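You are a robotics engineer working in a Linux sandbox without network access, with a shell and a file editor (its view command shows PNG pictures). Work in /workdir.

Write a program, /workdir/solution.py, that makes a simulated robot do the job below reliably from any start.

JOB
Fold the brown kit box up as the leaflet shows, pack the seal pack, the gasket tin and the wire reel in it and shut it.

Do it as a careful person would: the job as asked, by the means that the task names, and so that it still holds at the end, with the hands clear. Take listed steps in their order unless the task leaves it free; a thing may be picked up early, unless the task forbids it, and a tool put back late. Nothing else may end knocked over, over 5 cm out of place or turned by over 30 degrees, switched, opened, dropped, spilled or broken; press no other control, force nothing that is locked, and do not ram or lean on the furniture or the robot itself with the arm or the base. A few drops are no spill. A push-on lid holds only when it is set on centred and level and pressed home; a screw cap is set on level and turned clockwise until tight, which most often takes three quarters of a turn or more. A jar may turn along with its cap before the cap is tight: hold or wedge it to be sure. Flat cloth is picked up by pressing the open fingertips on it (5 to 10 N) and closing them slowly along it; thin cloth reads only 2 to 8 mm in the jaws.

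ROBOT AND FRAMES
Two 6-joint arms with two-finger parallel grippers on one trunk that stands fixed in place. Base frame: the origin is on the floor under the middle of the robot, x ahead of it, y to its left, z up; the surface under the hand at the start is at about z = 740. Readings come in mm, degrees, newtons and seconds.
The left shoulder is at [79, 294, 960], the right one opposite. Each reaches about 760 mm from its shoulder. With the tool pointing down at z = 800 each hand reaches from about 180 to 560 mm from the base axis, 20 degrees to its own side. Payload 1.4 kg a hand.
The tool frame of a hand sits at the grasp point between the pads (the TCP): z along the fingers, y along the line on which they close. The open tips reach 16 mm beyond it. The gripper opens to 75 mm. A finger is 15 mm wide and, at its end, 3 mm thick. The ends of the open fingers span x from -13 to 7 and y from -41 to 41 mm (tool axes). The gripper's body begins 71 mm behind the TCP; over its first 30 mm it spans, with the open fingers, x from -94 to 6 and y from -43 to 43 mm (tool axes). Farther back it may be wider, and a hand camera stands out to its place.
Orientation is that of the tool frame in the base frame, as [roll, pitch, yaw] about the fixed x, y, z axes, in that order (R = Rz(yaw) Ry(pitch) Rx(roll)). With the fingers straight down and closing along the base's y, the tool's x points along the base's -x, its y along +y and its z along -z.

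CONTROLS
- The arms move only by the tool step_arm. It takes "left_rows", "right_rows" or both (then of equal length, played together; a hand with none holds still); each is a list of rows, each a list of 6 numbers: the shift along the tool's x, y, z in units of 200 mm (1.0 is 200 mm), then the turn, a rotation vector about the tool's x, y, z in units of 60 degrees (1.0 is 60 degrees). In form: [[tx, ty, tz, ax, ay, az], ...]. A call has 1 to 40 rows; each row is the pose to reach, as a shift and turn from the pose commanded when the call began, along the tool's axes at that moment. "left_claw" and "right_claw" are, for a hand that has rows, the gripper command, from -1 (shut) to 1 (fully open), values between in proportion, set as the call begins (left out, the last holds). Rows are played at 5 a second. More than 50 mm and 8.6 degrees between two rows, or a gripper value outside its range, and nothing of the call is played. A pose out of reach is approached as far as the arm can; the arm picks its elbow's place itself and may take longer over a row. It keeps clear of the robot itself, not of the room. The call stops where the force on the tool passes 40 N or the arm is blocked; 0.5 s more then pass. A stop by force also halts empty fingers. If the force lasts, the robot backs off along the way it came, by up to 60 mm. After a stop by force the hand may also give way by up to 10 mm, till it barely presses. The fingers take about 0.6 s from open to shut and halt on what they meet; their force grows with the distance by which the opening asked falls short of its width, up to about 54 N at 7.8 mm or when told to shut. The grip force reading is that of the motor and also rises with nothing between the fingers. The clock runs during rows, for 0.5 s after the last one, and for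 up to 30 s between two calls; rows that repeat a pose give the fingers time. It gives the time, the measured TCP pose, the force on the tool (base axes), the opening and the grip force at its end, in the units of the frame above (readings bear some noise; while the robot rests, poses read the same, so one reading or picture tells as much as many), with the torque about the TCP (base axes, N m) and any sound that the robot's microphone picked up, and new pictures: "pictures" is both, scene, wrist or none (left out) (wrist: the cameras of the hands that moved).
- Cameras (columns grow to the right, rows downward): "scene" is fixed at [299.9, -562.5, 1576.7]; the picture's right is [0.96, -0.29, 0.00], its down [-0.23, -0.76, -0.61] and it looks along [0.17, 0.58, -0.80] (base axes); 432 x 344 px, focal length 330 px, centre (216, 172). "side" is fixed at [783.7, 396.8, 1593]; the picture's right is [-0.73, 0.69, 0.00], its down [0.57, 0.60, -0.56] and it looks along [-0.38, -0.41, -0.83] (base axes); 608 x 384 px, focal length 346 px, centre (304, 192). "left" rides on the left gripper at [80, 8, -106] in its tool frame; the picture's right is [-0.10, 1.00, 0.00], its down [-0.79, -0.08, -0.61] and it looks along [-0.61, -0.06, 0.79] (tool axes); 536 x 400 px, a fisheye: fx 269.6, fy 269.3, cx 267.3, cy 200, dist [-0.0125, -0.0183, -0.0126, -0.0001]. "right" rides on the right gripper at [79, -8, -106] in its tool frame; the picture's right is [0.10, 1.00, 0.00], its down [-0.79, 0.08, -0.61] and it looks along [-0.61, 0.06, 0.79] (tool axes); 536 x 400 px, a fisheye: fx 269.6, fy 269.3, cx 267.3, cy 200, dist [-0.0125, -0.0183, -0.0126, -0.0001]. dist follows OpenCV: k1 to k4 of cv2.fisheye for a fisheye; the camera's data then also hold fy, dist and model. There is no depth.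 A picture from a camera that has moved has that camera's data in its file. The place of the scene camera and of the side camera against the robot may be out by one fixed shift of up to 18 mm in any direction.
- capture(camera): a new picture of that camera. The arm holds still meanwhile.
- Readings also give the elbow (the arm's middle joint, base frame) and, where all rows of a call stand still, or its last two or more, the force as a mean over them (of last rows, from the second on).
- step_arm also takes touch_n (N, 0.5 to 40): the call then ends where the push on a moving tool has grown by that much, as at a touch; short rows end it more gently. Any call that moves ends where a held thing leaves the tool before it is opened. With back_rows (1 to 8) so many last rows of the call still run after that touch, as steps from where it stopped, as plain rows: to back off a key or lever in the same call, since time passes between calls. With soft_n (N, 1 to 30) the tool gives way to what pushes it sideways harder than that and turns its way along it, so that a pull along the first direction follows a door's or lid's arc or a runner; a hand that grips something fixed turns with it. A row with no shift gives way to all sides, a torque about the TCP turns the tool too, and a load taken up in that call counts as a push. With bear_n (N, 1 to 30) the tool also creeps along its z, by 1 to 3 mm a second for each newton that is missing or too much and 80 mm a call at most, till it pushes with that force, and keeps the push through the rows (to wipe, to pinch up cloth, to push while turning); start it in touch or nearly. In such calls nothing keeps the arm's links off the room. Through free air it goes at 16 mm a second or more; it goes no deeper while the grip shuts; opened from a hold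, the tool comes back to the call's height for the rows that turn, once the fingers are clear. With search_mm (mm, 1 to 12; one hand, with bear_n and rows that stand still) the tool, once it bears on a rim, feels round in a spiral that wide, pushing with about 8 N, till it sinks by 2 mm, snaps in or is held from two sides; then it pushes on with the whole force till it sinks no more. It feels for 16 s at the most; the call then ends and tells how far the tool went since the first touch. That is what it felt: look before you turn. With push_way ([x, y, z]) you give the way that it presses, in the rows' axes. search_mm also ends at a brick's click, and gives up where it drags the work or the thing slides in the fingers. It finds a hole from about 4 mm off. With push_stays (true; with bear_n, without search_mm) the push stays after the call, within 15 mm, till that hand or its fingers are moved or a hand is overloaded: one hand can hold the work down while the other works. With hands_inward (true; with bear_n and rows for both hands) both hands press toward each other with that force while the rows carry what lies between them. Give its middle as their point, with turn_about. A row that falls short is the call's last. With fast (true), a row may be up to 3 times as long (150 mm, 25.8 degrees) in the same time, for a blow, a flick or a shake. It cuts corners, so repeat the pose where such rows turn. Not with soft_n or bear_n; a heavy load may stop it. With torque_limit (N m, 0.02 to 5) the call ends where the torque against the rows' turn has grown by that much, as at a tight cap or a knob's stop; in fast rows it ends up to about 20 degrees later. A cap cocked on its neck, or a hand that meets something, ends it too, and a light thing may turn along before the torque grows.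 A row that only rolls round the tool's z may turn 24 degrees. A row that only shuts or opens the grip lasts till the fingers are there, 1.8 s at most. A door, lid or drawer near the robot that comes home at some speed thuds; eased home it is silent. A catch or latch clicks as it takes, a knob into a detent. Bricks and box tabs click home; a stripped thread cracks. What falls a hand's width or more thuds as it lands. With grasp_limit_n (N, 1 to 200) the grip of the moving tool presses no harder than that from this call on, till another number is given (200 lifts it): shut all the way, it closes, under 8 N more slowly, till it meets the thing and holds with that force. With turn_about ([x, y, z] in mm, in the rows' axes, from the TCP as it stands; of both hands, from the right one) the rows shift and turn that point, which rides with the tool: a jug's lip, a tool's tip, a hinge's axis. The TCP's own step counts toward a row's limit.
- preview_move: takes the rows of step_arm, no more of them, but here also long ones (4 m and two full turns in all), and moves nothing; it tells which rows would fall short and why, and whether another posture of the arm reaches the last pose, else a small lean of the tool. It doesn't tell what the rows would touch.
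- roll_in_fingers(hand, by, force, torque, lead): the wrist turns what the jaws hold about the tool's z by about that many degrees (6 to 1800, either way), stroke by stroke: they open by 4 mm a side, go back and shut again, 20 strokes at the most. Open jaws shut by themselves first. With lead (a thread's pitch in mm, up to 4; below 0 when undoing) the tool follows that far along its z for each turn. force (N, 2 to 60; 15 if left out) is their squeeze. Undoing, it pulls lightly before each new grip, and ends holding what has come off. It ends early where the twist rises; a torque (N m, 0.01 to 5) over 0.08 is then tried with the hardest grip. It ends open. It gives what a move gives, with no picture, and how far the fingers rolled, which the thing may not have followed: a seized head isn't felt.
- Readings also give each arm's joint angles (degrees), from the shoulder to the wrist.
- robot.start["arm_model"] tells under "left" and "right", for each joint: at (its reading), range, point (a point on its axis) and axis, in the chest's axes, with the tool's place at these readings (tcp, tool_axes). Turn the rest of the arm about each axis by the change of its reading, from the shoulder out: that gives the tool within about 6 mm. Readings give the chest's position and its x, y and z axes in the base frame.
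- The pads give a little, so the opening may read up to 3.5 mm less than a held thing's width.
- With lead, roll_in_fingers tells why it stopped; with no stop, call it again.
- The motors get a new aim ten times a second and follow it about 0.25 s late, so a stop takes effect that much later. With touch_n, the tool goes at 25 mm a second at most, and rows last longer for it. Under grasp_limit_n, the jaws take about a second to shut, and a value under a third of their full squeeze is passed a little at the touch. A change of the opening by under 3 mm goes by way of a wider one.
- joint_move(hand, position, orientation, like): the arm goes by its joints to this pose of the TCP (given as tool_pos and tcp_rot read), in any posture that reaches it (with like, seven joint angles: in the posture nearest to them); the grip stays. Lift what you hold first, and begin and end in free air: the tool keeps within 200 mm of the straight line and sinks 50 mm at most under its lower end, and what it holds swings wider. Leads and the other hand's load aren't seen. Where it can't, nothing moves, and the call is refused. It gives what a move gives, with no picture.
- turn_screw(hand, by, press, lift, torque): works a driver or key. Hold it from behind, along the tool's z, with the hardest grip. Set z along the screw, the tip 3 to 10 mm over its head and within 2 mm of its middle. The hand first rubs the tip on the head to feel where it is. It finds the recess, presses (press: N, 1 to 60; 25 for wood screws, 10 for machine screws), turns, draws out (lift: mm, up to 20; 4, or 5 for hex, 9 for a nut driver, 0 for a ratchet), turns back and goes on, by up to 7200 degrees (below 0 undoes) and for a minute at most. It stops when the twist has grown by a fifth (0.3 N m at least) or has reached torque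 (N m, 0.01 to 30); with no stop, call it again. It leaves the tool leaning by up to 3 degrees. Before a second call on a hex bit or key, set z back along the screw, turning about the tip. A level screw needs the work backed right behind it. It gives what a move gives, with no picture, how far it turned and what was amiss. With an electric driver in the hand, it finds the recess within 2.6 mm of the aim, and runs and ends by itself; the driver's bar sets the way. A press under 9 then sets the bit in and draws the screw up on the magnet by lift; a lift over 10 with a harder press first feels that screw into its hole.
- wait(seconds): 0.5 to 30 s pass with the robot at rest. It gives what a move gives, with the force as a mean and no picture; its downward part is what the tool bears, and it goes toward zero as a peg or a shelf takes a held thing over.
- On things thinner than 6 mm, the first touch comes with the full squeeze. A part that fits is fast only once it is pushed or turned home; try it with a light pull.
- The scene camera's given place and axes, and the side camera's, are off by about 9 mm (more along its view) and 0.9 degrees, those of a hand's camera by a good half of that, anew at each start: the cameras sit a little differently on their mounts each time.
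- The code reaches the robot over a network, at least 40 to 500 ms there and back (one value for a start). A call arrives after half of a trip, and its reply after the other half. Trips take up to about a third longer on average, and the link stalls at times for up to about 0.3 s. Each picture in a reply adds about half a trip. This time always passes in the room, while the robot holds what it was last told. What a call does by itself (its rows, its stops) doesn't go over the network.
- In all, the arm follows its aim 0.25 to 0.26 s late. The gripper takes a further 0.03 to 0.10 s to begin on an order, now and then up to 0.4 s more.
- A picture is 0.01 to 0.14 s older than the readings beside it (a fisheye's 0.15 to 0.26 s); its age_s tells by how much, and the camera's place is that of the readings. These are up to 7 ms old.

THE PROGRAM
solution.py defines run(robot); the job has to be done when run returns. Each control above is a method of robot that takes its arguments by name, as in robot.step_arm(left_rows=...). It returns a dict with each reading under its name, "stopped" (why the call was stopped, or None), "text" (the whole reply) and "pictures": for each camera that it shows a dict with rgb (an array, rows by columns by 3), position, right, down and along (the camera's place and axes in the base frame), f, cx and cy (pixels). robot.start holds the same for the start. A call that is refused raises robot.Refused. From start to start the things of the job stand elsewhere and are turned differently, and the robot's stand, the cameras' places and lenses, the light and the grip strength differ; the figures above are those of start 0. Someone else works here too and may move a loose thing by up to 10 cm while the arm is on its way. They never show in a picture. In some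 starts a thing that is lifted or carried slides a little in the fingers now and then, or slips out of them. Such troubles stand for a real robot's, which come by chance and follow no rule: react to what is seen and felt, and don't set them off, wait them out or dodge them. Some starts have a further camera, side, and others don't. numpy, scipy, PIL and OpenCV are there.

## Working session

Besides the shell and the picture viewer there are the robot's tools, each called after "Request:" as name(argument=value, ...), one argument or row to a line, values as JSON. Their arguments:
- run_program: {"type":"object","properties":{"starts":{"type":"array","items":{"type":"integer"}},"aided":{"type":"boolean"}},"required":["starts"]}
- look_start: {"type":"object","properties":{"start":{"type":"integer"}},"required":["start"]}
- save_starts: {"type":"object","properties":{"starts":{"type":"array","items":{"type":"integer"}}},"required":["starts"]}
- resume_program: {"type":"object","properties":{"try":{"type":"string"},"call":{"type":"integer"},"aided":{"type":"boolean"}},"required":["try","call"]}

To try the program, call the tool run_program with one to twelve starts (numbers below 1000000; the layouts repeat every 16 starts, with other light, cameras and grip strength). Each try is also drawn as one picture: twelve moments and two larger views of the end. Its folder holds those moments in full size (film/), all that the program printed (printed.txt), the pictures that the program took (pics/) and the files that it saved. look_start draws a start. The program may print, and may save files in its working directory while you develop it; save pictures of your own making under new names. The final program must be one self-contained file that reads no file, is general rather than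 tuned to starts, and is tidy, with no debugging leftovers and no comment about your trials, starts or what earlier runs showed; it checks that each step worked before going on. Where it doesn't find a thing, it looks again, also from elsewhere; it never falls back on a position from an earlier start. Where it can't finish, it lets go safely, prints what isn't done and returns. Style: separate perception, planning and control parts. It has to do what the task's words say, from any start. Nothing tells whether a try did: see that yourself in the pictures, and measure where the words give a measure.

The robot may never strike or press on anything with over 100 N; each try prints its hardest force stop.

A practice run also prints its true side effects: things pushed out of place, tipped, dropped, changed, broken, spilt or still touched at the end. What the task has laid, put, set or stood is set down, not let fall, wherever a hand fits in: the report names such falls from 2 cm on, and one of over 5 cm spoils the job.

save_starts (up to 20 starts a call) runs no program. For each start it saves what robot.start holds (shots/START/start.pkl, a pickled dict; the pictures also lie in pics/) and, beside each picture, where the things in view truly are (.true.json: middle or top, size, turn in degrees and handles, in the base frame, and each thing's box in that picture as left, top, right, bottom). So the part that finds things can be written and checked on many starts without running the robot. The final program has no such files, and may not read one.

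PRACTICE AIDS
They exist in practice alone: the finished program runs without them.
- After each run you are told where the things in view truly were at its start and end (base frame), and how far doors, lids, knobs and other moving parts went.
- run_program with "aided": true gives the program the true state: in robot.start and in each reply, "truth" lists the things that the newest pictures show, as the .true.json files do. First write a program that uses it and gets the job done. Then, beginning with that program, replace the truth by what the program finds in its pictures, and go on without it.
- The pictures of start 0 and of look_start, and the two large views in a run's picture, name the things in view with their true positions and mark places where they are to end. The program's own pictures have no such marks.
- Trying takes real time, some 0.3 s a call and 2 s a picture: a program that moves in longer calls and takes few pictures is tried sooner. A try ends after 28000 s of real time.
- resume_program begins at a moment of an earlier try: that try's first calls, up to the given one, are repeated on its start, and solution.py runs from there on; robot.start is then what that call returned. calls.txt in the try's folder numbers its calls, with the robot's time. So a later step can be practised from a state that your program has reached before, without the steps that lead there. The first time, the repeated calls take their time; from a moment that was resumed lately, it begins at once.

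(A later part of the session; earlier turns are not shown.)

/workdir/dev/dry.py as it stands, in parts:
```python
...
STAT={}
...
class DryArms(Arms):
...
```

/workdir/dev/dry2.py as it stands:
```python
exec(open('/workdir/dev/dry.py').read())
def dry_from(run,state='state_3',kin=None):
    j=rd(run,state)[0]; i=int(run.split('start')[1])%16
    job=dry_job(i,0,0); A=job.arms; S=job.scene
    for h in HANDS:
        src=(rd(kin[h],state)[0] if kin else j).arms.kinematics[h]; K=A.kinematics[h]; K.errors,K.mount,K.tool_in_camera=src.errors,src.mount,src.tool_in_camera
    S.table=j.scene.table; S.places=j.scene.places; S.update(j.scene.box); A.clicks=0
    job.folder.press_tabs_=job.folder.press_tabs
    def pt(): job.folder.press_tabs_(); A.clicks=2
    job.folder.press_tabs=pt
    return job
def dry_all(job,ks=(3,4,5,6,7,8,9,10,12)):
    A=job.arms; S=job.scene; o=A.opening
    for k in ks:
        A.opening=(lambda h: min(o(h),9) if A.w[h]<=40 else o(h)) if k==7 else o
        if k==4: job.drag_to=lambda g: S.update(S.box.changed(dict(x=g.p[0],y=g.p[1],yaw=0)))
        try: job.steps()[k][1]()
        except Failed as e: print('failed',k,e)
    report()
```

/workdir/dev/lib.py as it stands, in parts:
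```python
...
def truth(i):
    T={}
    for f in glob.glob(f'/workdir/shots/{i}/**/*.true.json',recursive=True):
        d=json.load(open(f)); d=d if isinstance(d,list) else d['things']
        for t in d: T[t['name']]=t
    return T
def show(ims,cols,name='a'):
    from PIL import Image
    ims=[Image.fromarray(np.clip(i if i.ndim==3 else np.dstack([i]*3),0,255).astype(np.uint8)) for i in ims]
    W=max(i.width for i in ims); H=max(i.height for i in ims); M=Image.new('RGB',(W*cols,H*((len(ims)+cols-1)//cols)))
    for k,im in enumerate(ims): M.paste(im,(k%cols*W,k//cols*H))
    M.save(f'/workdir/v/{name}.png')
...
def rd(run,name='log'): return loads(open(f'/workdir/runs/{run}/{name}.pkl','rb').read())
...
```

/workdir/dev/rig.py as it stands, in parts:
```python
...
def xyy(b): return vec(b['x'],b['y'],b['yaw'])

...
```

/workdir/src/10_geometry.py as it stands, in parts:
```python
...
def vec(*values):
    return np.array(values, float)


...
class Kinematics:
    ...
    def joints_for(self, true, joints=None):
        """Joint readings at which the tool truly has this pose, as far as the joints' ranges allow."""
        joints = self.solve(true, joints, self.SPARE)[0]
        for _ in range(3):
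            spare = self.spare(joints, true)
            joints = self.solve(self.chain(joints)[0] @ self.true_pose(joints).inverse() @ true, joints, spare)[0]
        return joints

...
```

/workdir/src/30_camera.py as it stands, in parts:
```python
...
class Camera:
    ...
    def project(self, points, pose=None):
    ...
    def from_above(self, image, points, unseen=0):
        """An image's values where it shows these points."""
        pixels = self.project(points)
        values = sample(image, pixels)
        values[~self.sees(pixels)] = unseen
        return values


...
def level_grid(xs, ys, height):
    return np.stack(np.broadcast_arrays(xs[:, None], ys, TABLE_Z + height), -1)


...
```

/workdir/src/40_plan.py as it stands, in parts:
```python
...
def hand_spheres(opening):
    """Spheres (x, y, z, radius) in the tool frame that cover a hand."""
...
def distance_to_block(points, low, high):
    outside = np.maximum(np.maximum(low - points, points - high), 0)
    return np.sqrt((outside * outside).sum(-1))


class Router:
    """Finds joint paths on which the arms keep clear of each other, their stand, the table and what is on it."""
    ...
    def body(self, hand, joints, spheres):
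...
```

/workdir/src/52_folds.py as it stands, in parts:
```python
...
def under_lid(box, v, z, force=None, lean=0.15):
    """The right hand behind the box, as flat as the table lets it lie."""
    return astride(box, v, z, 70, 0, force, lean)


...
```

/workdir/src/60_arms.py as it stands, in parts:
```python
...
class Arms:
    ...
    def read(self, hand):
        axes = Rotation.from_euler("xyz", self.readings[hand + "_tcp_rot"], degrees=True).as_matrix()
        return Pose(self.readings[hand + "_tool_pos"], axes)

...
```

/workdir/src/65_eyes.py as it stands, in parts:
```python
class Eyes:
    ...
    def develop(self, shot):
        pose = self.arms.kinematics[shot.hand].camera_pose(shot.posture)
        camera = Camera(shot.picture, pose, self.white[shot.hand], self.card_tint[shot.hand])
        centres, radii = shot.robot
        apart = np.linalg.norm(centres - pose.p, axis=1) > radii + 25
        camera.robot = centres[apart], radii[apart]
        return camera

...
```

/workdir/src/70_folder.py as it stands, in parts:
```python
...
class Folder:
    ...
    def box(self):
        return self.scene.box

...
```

View /workdir/v/a.png

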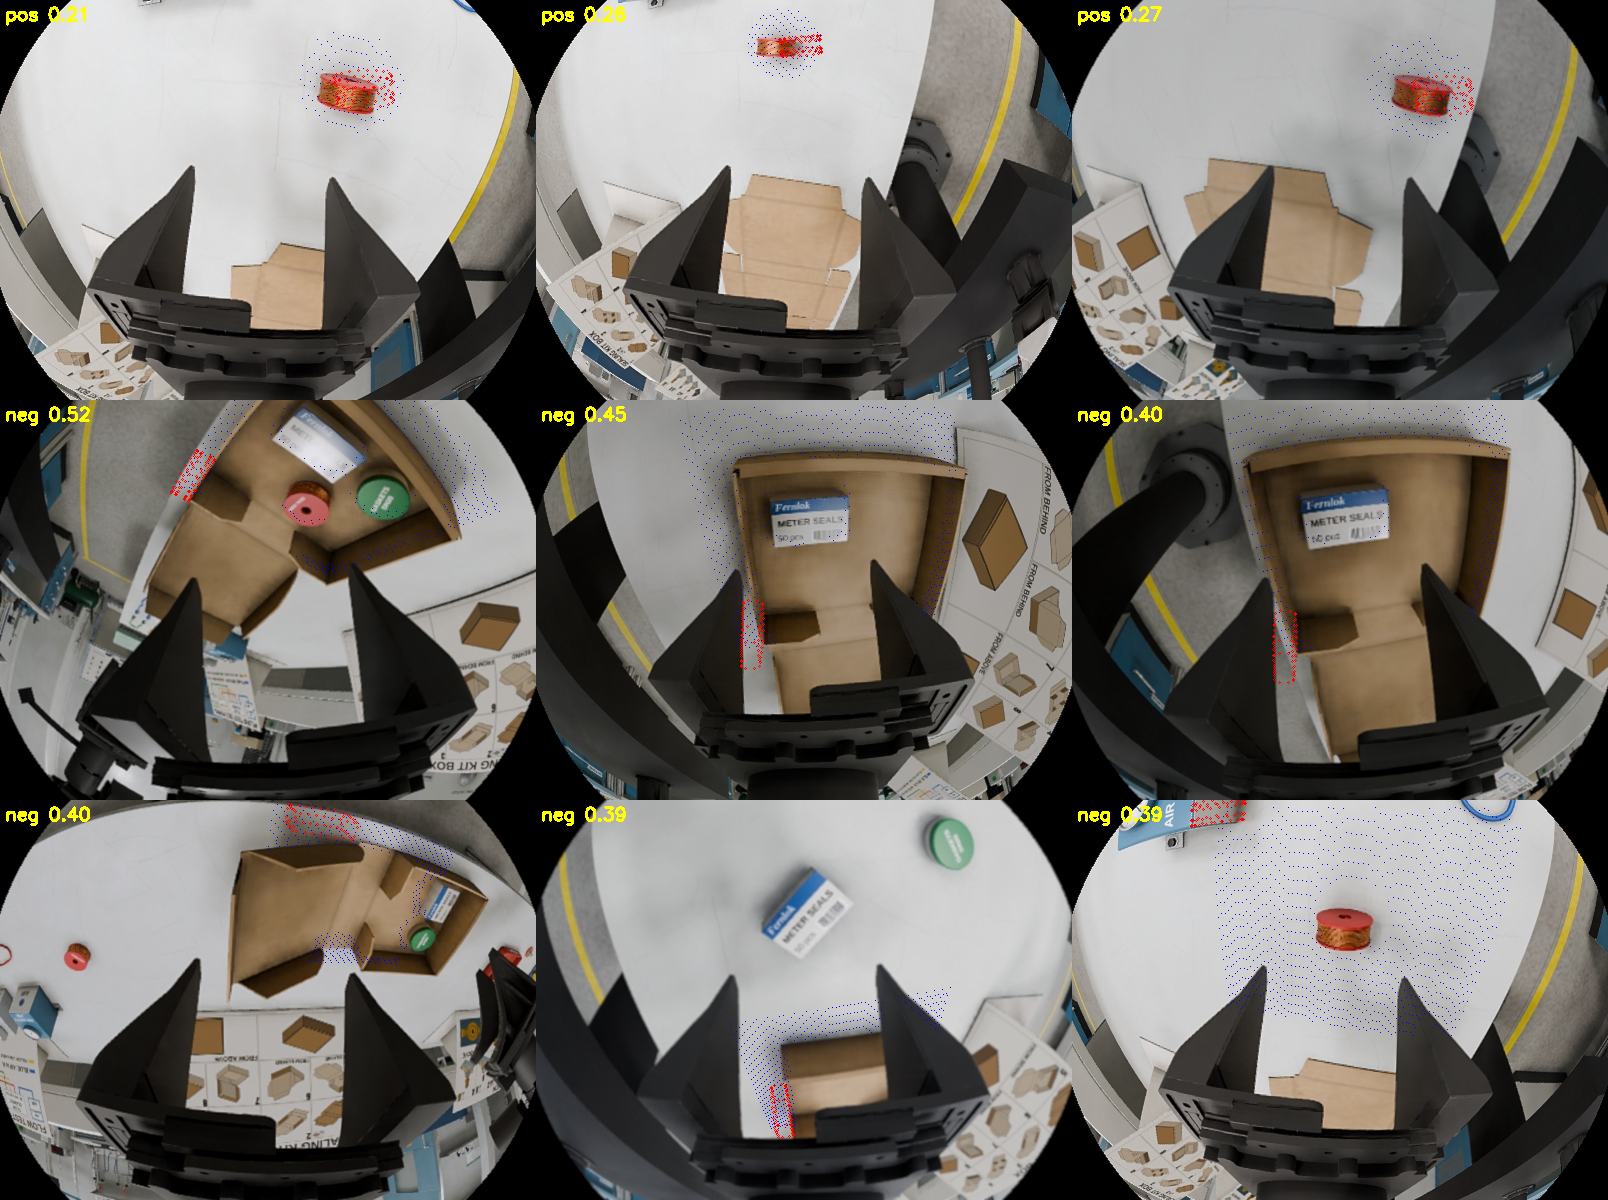

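```bash
cd /workdir; sed -n '/^def under_lid/,$p' src/52_folds.py; cat > /tmp/q.py <<'E'
exec(open('/workdir/dev/lib.py').read())
import os
for run in sorted(glob.glob('/workdir/runs/07[24]_*')):
    run=os.path.basename(run); n='state_12' if run[2]=='2' else 'state_13'
    if not os.path.exists(f'/workdir/runs/{run}/{n}.pkl'): continue
    j=rd(run,n)[0]; A=j.arms; K=A.kinematics['right']; b=j.scene.box; out=[]
    for P in (under_lid(b,-350,55,lean=.3),under_lid(b,-295,36,lean=.25),under_lid(b,-235,36),under_lid(b,-147,32)):
        q=K.joints_for(P); c,r=A.router.body('right',q,hand_spheres(0)); st=distance_to_block(c,*Router.STAND)-r; fl=c[:,2]-r-740
        out.append('st %3.0f(%d) fl %3.0f'%(st.min(),st.argmin()-len(r),fl[-10:].min()))
        if len(out)==1: q0=q; w=c[-8]; e=c[-1]
    print(run,xyy(b),' | '.join(out),q0.round(),w.round(),e.round())
E
python3 /tmp/q.py
```

```text
def under_lid(box, v, z, force=None, lean=0.15):
    """The right hand behind the box, as flat as the table lets it lie."""
    return astride(box, v, z, 70, 0, force, lean)


LID_OPENING = 72


def lid_press(box, slope, force, v=-80):
    """Open jaws with one fingertip on the back wall and the other on the lid, which rises at this slope."""
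    tilt = slope + math.degrees(math.asin((1.5 + 16.4 * cos(slope)) / (LID_OPENING + 3)))
    pose = astride(box, v, 34, tilt, -LID_OPENING / 2, lean=0.15 * cos(tilt) + 0.05)
    return Push(pose, box.pose.R @ (0, *force), jaw(LID_OPENING / 2))


def flap_guide(box, v, force=None):
    """Shut fingers just above the front wall, tilted so that the face which meets the flap is upright."""
    return astride(box, v, 66, -17, -3, force)
072_start20 [414.5  14.3  -5.4] st  36(-53) fl  54 | st  47(-53) fl  50 | st  62(-53) fl  65 | st  71(-53) fl  88 [-32.  55.  96.  55.  23. -38.] [ 390. -525.  932.] [ 245. -434. 1118.]
072_start24 [413.   14.7  -3.3] st  51(-53) fl  54 | st  60(-53) fl  49 | st  73(-53) fl  62 | st  79(-53) fl  85 [-32.  56.  93.  57.  22. -36.] [ 399. -527.  928.] [ 249. -432. 1107.]
072_start30 [416.2  32.5   0.7] st  85(-53) fl  48 | st  90(-53) fl  41 | st 100(-53) fl  52 | st 100(-53) fl  79 [-28.  62.  82.  68.  24. -38.] [ 457. -512.  923.] [ 287. -422. 1086.]
072_start31 [410.9  17.4  -4. ] st  43(-53) fl  49 | st  53(-53) fl  44 | st  67(-53) fl  58 | st  74(-53) fl  83 [-34.  56.  95.  60.  22. -37.] [ 395. -530.  919.] [ 253. -433. 1104.]
072_start33 [455.2  12.7  -2.6] st  99(-53) fl  58 | st 106(-53) fl  51 | st 119(-53) fl  60 | st 124(-53) fl  82 [-29.  62.  78.  63.  22. -29.] [ 449. -527.  929.] [ 272. -427. 1079.]
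072_start37 [455.6  22.3  -7.3] st  62(-53) fl  64 | st  75(-53) fl  62 | st  92(-53) fl  71 | st 104(-53) fl  89 [-31.  53.  97.  47.  21. -25.] [ 403. -510.  933.] [ 255. -422. 1117.]
072_start38 [412.1  31.8  -1.7] st  62(-53) fl  50 | st  70(-53) fl  45 | st  82(-53) fl  57 | st  85(-53) fl  82 [-31.  58.  91.  62.  24. -37.] [ 424. -513.  926.] [ 270. -420. 1103.]
072_start42 [465.8  -5.1  -2.9] st 111(-53) fl  52 | st 115(-53) fl  44 | st 128(-53) fl  53 | st 133(-53) fl  78 [-31.  67.  70.  71.  23. -36.] [ 465. -548.  927.] [ 285. -439. 1066.]
072_start43 [410.8  22.1  -4. ] st  43(-53) fl  50 | st  53(-53) fl  45 | st  67(-53) fl  58 | st  74(-53) fl  84 [-32.  56.  95.  59.  23. -40.] [ 404. -522.  927.] [ 258. -431. 1111.]
072_start44 [423.1  29.5  -1. ] st  79(-53) fl  52 | st  86(-53) fl  46 | st  97(-53) fl  57 | st  99(-53) fl  82 [-30.  61.  84.  64.  21. -36.] [ 436. -515.  923.] [ 271. -421. 1089.]
072_start45 [419.8  34.8  -2.4] st  64(-53) fl  57 | st  73(-53) fl  53 | st  85(-53) fl  65 | st  89(-53) fl  86 [-30.  57.  92.  55.  22. -30.] [ 413. -504.  931.] [ 258. -414. 1108.]
072_start50 [410.1   9.1  -5.5] st  32(-53) fl  48 | st  43(-53) fl  44 | st  58(-53) fl  59 | st  67(-53) fl  86 [-34.  55.  97.  59.  25. -40.] [ 395. -535.  928.] [ 257. -442. 1118.]
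074_start64 [460.7  16.3  -7.1] st  69(-53) fl  62 | st  82(-53) fl  58 | st  98(-53) fl  68 | st 110(-53) fl  86 [-32.  56.  93.  51.  21. -24.] [ 409. -518.  930.] [ 257. -422. 1107.]
074_start66 [424.7  25.4  -0.9] st  81(-53) fl  53 | st  88(-53) fl  48 | st  99(-53) fl  59 | st 101(-53) fl  83 [-27.  60.  85.  62.  24. -35.] [ 449. -514.  931.] [ 281. -428. 1098.]
074_start67 [418.1  38.7  -8.7] st  15(-53) fl  66 | st  30(-53) fl  67 | st  47(-53) fl  78 | st  61(-53) fl  94 [-32.  45. 115.  35.  20. -25.] [ 346. -490.  934.] [ 228. -415. 1143.]
074_start70 [416.2  30.8   0.5] st  83(-53) fl  50 | st  89(-53) fl  43 | st  99(-53) fl  54 | st  99(-53) fl  79 [-30.  61.  83.  66.  24. -38.] [ 447. -514.  926.] [ 280. -419. 1090.]
074_start72 [447.5  14.2   2.5] st 131(-1) fl  52 | st 134(-53) fl  43 | st 143(-53) fl  50 | st 139(-53) fl  75 [-26.  72.  58.  78.  22. -37.] [ 492. -527.  926.] [ 290. -427. 1039.]
074_start73 [396.9  15.9 -12.6] st -20(-53) fl  52 | st  -3(-53) fl  54 | st   6(-53) fl  73 | st  25(-53) fl  93 [-41.  45. 118.  44.  23. -40.] [ 301. -518.  930.] [ 206. -434. 1148.]
074_start74 [550.1  42.2 -29.1] st   2(-8) fl 115 | st  19(-8) fl 101 | st  60(-8) fl 102 | st  98(-7) fl  91 [-26.  41. 149. -54.  29.  41.] [ 243. -391.  917.] [ 229. -384. 1169.]
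```

```bash
cd /workdir; cat > /tmp/q.py <<'E'
exec(open('/workdir/dev/lib.py').read())
from PIL import Image
for i in range(16):
    try: print(i,{k:(np.round(t.get('centre',t.get('top',[0]))).astype(int).tolist(),np.round(t.get('size',[0])).astype(int).tolist()) for k,t in truth(i).items() if not k.startswith('brown') and t.get('centre',[0,0])[1]<-400 and k!='wire reel'})
    except Exception as e: print(i,e)
ims=[]
for run,n in (('074_start66','state_13'),('072_start20','state_12')):
    j=rd(run,n)[0]; A=j.arms; K=A.kinematics['right']; b=j.scene.box; L=rd(run)
    q=K.joints_for(under_lid(b,-350,55,lean=.3)); c,r=A.router.body('right',q,hand_spheres(0)); print(c[-10:-6].round(),r[-10:-6])
    for e in (L[1],L[5]):
        cam=j.scene.eyes.develop(e['shot']); im=np.clip(cam.rgb,0,255).astype(np.uint8).copy()
        for p in c[-10:-7]:
            a,bb=cam.project(np.array([p,p*(1,1,0)+(0,0,740)])).astype(int); cv2.line(im,tuple(a.tolist()),tuple(bb.tolist()),(255,0,0),1)
        ims.append(im)
    ims.append(np.array(Image.open(f'/workdir/runs/{run}/film/00_0s.png').convert('RGB')))
show(ims,3)
E
python3 /tmp/q.py
```

```text
0 {}
1 {}
2 {}
3 {}
4 {}
5 {}
6 {}
7 {}
8 {}
9 {}
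10 {}
11 {}
12 {}
13 {}
14 {}
15 {}
[[ 445. -519.  839.]
 [ 463. -529.  828.]
 [ 449. -514.  931.]
 [ 425. -502.  955.]] [35. 35. 44. 37.]
[[ 392. -531.  839.]
 [ 409. -542.  829.]
 [ 390. -525.  932.]
 [ 370. -512.  959.]] [35. 35. 44. 37.]
```

View /workdir/v/a.png

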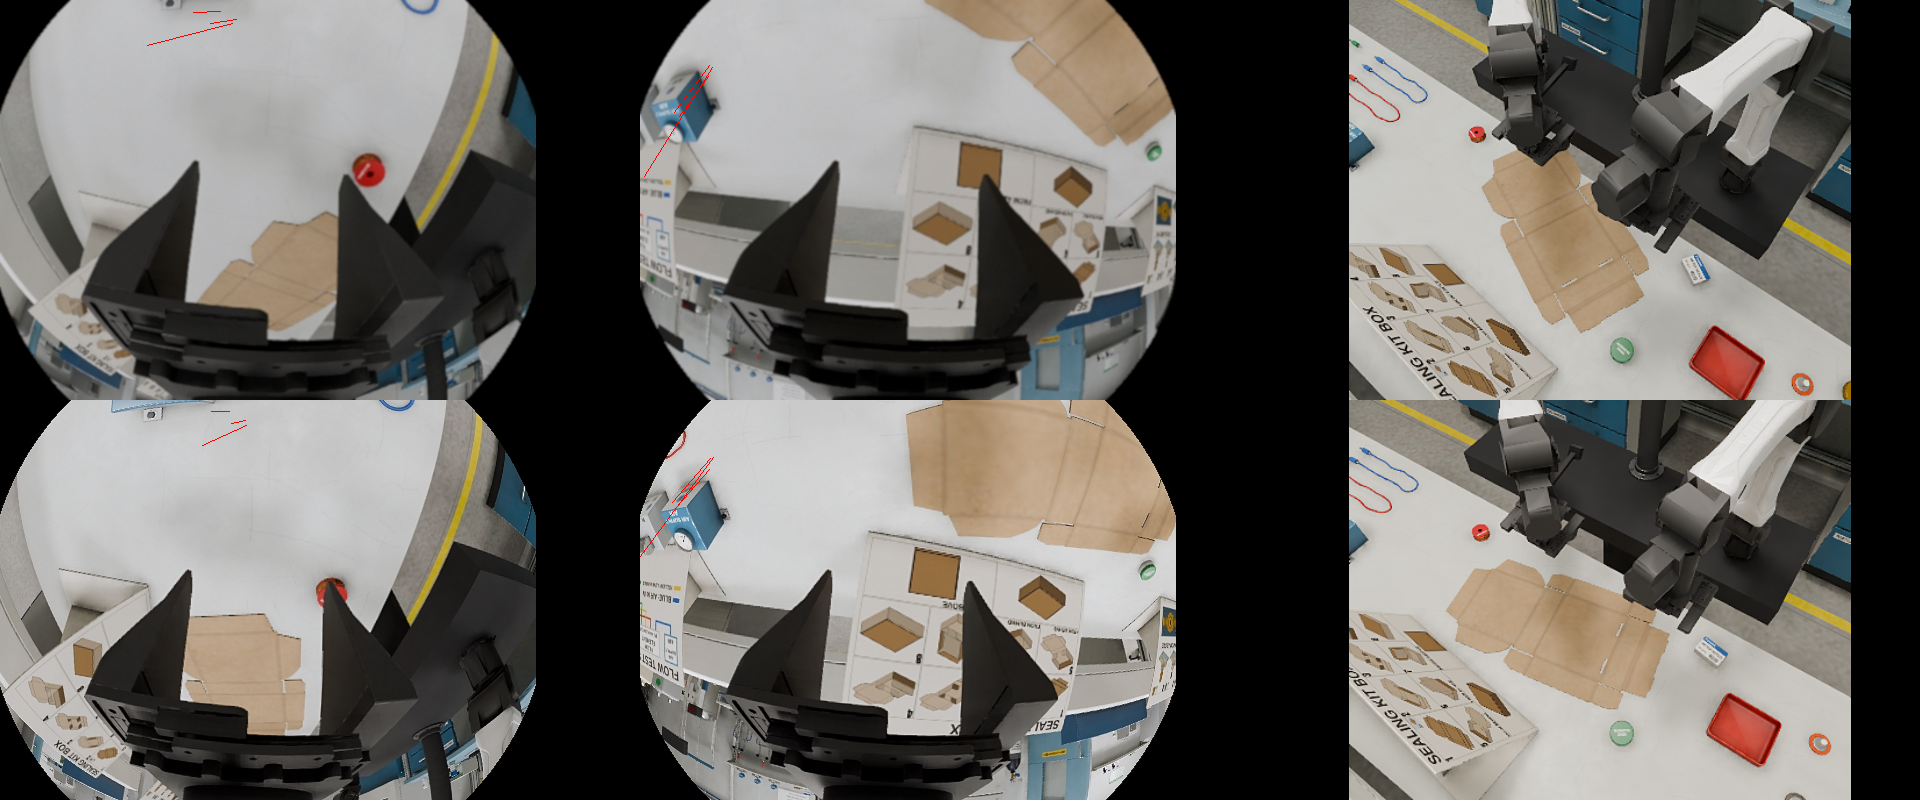

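```bash
cd /workdir; cat > /tmp/q.py <<'E'
exec(open('/workdir/dev/lib.py').read())
import os
seen={}
for run in sorted(glob.glob('/workdir/runs/07[24]_*')):
    run=os.path.basename(run); seen.setdefault(int(run.split('start')[1])%16,run)
ims=[]
xs,ys=np.arange(700,200,-2),np.arange(-300,-800,-2)
for i,run in sorted(seen.items()):
    j=rd(run,'state_3')[0]; L=rd(run); row=[]
    for e in (L[1],L[5]):
        cam=j.scene.eyes.develop(e['shot']); im=np.clip(cam.from_above(cam.rgb,level_grid(xs,ys,0)),0,255).astype(np.uint8).copy()
        for k in range(0,250,50): im[k,::3]=(255,0,0); im[::3,k]=(255,0,0)
        row.append(im)
    im=np.hstack(row); cv2.putText(im,f'{i} x{j.scene.box["x"]:.0f}',(4,240),0,.6,(255,255,0),2); ims.append(im)
show(ims,4)
E
python3 /tmp/q.py
```

```text
(no output)
```

View /workdir/v/a.png

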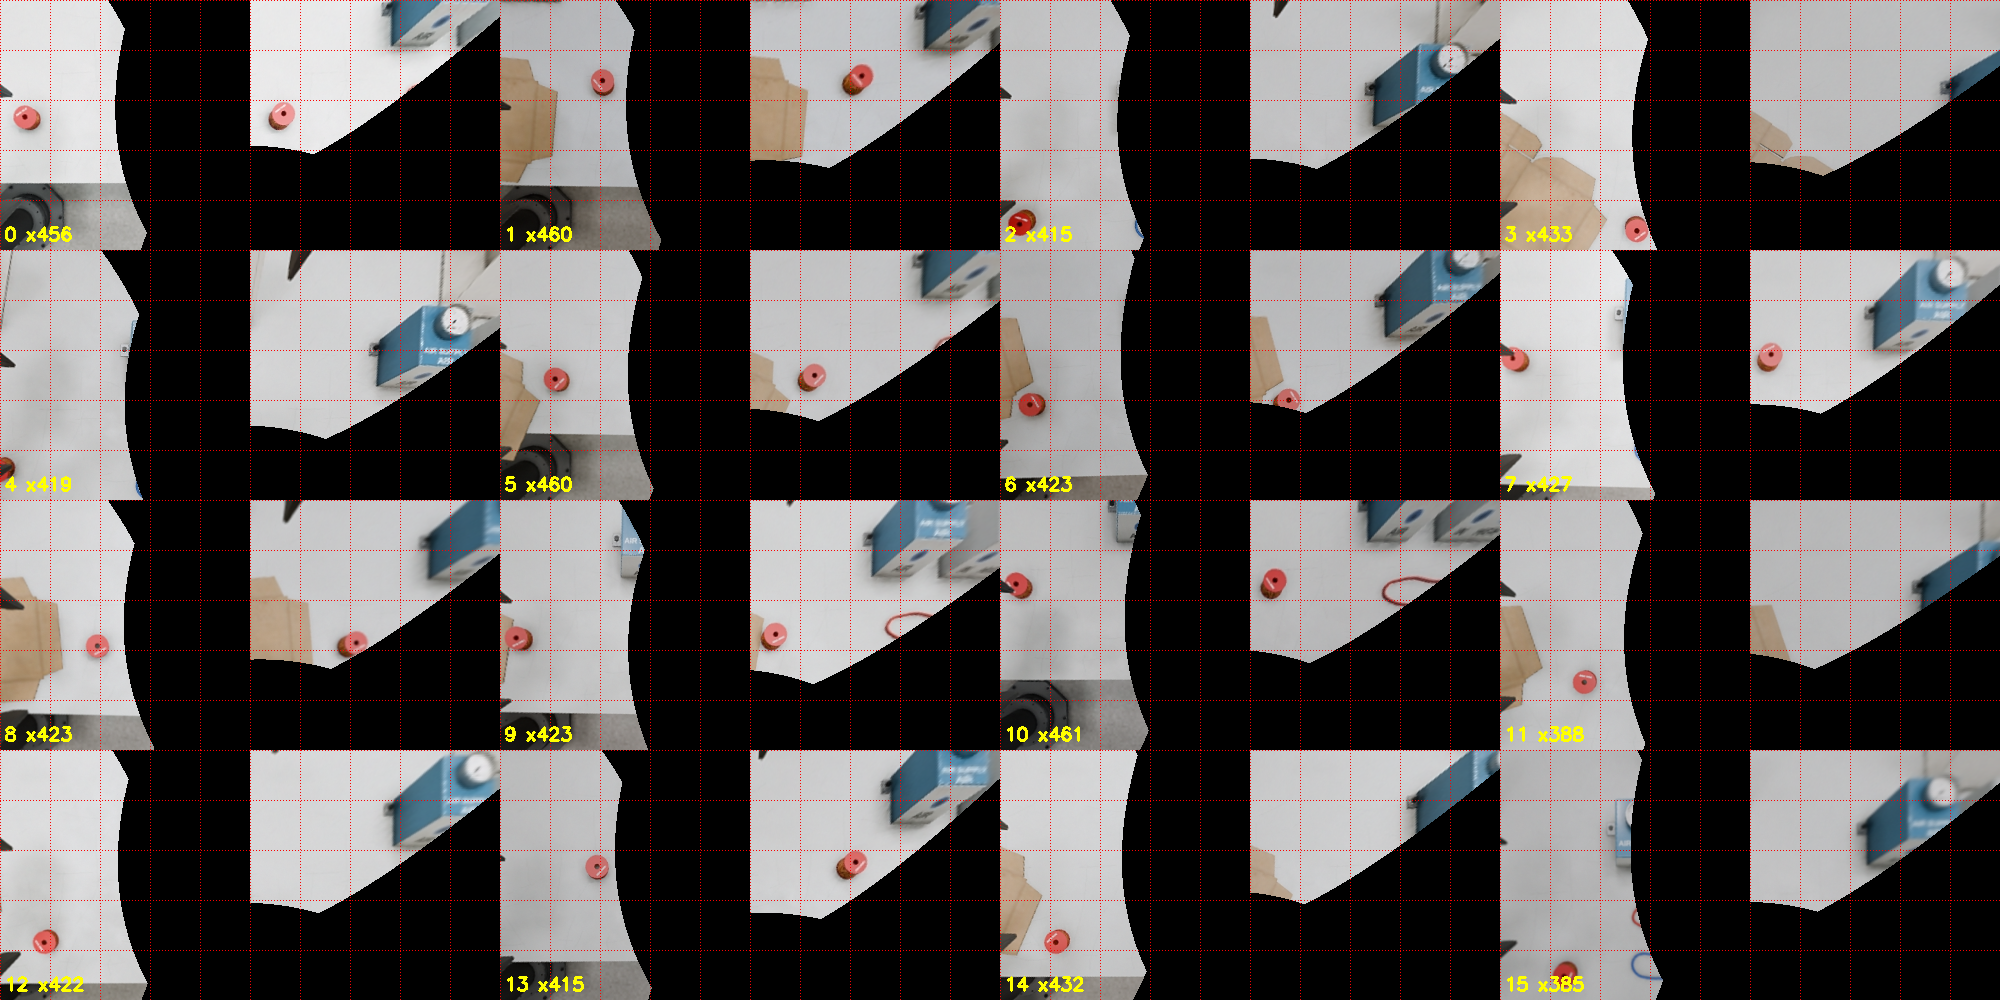

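```bash
cd /workdir; cat dev/dry.py
```

```text
exec(open('/workdir/dev/lib.py').read())
import inspect as _i
class DryRobot:
    def __init__(s,i): s.start=start(i)
STAT={}
def note(**k):
    f=[x.function for x in _i.stack(0) if x.filename.endswith(('70_folder.py','75_packer.py','67_scene.py')) and x.function not in('pin','pinned','pinch','release','unpin','__enter__')]
    d=STAT.setdefault((f[-1] if f else '?')+TAG[0],{})
    ln=[x.lineno for x in _i.stack(0) if f and x.function==f[-1]]
    for n,v in k.items(): d[n]=min(d.get(n,(1e9,)),(v,ln[0] if ln else 0,str(KK[0])))
TAG=['']; KK=[0]
class DryArms(Arms):
    def __init__(s,r):
        Arms.__init__(s,r); s.q={h:Arms.joints(s,h) for h in HANDS}; s.qc=dict(s.q); s.w={h:75 for h in HANDS}; s.t=0
    def joints(s,h): return s.q[h]
    def opening(s,h): return s.w[h]
    def wait(s,t): s.t+=t
    def check(s,**more):
        b={h:s.router.body(h,s.q[h],hand_spheres(s.w[h])) for h in HANDS}; c={h:s.router.body(h,s.qc[h],hand_spheres(s.w[h])) for h in HANDS}
        big={h:(b[h][0][b[h][1]>12],b[h][1][b[h][1]>12]) for h in HANDS}
        lf=s.router.blocks[-1]
        note(apart=min(s.router.apart(b['left'],b['right']),s.router.apart(c['left'],c['right'])),stand=min((distance_to_block(x[0],*Router.STAND)-x[1]).min() for x in b.values()),
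             table=min((x[0][:,2]-740-x[1]).min() for x in big.values()),leaf=min((distance_to_block(lf[0](x[0]),*lf[1:])-x[1]).min() for x in b.values()),**more); return b
    def follow(s,paths,openings=None,step=30,hold=0,**o):
        for h,w in (openings or {}).items(): s.w[h]=max(w,2.6) if 'grasp_limit_n' not in o else max(w,40)
        for k in range(max(len(p) for p in paths.values())):
            KK[0]=k
            for h,p in paths.items():
                if k<len(p):
                    K=s.kinematics[h]; q=K.joints_for(p[k],s.q[h]); j=np.abs(q-s.q[h]).max(); s.q[h]=q; s.qc[h]=q+K.strain(q,p[k]); T=K.true_pose(q)
                    note(mm=-np.linalg.norm(T(TIP)-p[k](TIP)),deg=-T.gap(p[k])[1],twist=-abs(to_rotvec(T.R.T@p[k].R)[2]),jump=-j)
            s.check()
    def travel(s,goals,openings=None,hold=1):
        KK[0]='goal'; want=goals; goals={h:s.router.rest(h) if p is None else s.kinematics[h].joints_for(p) for h,p in goals.items()}
        sp={h:np.vstack([hand_spheres(max(s.w[h],(openings or {}).get(h,0))),s.loads[h]]) for h in HANDS}; plan=s.router.plan(s.q,goals,sp); s.w.update(openings or {})
        for h,p in want.items():
            if p: T=s.kinematics[h].true_pose(goals[h]); note(mm=-np.linalg.norm(T(TIP)-p(TIP)),deg=-T.gap(p)[1])
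        for k in range(len(plan['left'])):
            KK[0]=f't{k}/{len(plan["left"])}'; s.q={h:plan[h][k] for h in HANDS}; s.qc=dict(s.q); b=s.check(); note(trav=min(s.router.room(b[h]) for h in goals))
class T0:
    edge=(190,0); foot=(700,0); near_limit=Table.near_limit; far_limit=Table.far_limit; clutter=Region(np.zeros(Region.GRID.shape[:2])); not_bare=Region(Region.GRID[...,0]<220)
def dry_job(i,x,y,yaw=0,foot=(700,0),**ang):
    job=Job.__new__(Job); job.arms=A=DryArms(DryRobot(i)); job.scene=S=Scene(A); job.folder=Folder(A,S); job.packer=Packer(A,S)
    S.table=T0(); S.table.foot=foot; S.update(Box(dict(x=x,y=y,yaw=yaw,**ang))); STAT.clear()
    def ins(expected=None,done=None):
        S.update(S.box.changed(expected or {})); TAG[0]=''; A.travel(box_views(S.box)[0],dict.fromkeys(HANDS,75))
    S.inspect=ins; return job
def report():
    for k,d in STAT.items():
        lim=dict(apart=30,stand=10,table=4,leaf=8,mm=-2,deg=-6,twist=-4,jump=-45,trav=3); bad={n:f'{v[0]:.0f}@{v[1]}:{v[2]}' for n,v in d.items() if v[0]<lim[n]}
        if bad: print('  ',k,bad)
```

```bash
cd /workdir; cat > dev/dry3.py <<'E'
exec(open('/workdir/dev/dry2.py').read())
UNIT=(vec(425,-640,740),vec(700,-530,850))
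_c=DryArms.check
def check(s,**m):
    c,r=s.router.body('right',s.q['right'],hand_spheres(s.w['right'])); return _c(s,unit=(distance_to_block(c,*UNIT)-r).min(),**m)
DryArms.check=check
_r=report
def report():
    _r()
    for k,d in STAT.items():
        if d['unit'][0]<45: print('   UNIT',k,'%.0f'%d['unit'][0],d['unit'][1:])
E
cat > /tmp/q.py <<'E'
exec(open('/workdir/dev/dry3.py').read())
for run in sys.argv[1:]:
    print(run); dry_all(dry_from(run))
E
python3 /tmp/q.py 074_start66 074_start63 > /tmp/q0.txt & python3 /tmp/q.py 072_start20 072_start42; wait; cat /tmp/q0.txt
```

```text
072_start20
  MISHAP ('the flap does not go in',) ['tuck_flap:320', 'shut:275', 'attempt:24', 'improve:34']
074_start66
  MISHAP ('the flap does not go in',) ['tuck_flap:320', 'shut:275', 'attempt:24', 'improve:34']Traceback (most recent call last):
  File "/tmp/q.py", line 3, in <module>
    print(run); dry_all(dry_from(run))
                ~~~~~~~^^^^^^^^^^^^^^^
  File "<string>", line 19, in dry_all
  File "<string>", line 9, in report
  File "<string>", line 50, in report
KeyError: 'unit'
Traceback (most recent call last):
  File "/tmp/q.py", line 3, in <module>
    print(run); dry_all(dry_from(run))
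                ~~~~~~~^^^^^^^^^^^^^^^
  File "<string>", line 19, in dry_all
  File "<string>", line 9, in report
  File "<string>", line 50, in report
KeyError: 'unit'
```

```bash
cd /workdir; sed -i 's/trav=3)/trav=3,unit=-999)/' dev/dry.py; python3 /tmp/q.py 074_start66 074_start63 > /tmp/q0.txt & python3 /tmp/q.py 072_start20 072_start42; wait; cat /tmp/q0.txt
```

```text
072_start20
  MISHAP ('the flap does not go in',) ['tuck_flap:320', 'shut:275', 'attempt:24', 'improve:34']
   ? {'apart': '30@0:t1/13', 'trav': '-5@0:t0/13'}
   crease_sides {'deg': '-13@110:5'}
   raise_side {'apart': '26@129:0'}
   raise_front {'apart': '23@161:0'}
   lock_front {'apart': '30@177:2', 'jump': '-46@177:0'}
   raise_back {'deg': '-10@230:5'}
   fold_wing {'deg': '-12@243:goal', 'twist': '-7@245:0'}
   shut {'trav': '-2@267:t16/18'}
   UNIT shut -34 (267, 't17/18')
072_start42
  MISHAP ('the flap does not go in',) ['tuck_flap:320', 'shut:275', 'attempt:24', 'improve:34']
   ? {'trav': '-5@0:t0/11'}
   crease_sides {'deg': '-18@110:5', 'jump': '-47@114:0'}
   raise_side {'apart': '26@129:0'}
   fold_ear {'deg': '-11@140:6'}
   raise_front {'apart': '23@161:0'}
   lock_front {'apart': '30@177:2'}
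   raise_back {'deg': '-12@230:5'}
   fold_wing {'deg': '-18@243:goal', 'twist': '-10@247:6'}
   shut {'trav': '-3@267:t16/18'}
   UNIT shut -30 (267, 't17/18')
074_start66
  MISHAP ('the flap does not go in',) ['tuck_flap:320', 'shut:275', 'attempt:24', 'improve:34']
   ? {'trav': '-5@0:t0/12'}
   crease_sides {'deg': '-7@110:5'}
   raise_side {'apart': '26@129:0'}
   raise_front {'apart': '23@161:0'}
   lock_front {'apart': '30@177:2', 'jump': '-47@177:0'}
   raise_back {'deg': '-6@230:5'}
   fold_wing {'deg': '-8@243:goal'}
   shut {'trav': '-2@267:t15/17'}
   UNIT shut -35 (267, 't16/17')
074_start63
  MISHAP ('the flap does not go in',) ['tuck_flap:320', 'shut:275', 'attempt:24', 'improve:34']
   ? {'apart': '29@0:t3/13', 'stand': '7@0:t0/13', 'trav': '-5@0:t0/13'}
   crease_sides {'stand': '7@109:t16/17'}
   raise_side {'apart': '26@129:0', 'stand': '-7@126:0', 'trav': '-7@125:t11/12'}
   fold_ear {'leaf': '5@139:0'}
   raise_front {'apart': '23@161:0'}
   lock_front {'apart': '30@177:2'}
   fold_wing {'deg': '-14@243:goal', 'twist': '-7@247:6'}
   shut {'trav': '-3@267:t16/18'}
   UNIT raise_back 43 (228, '0')
   UNIT shut -35 (267, 't17/18')
```

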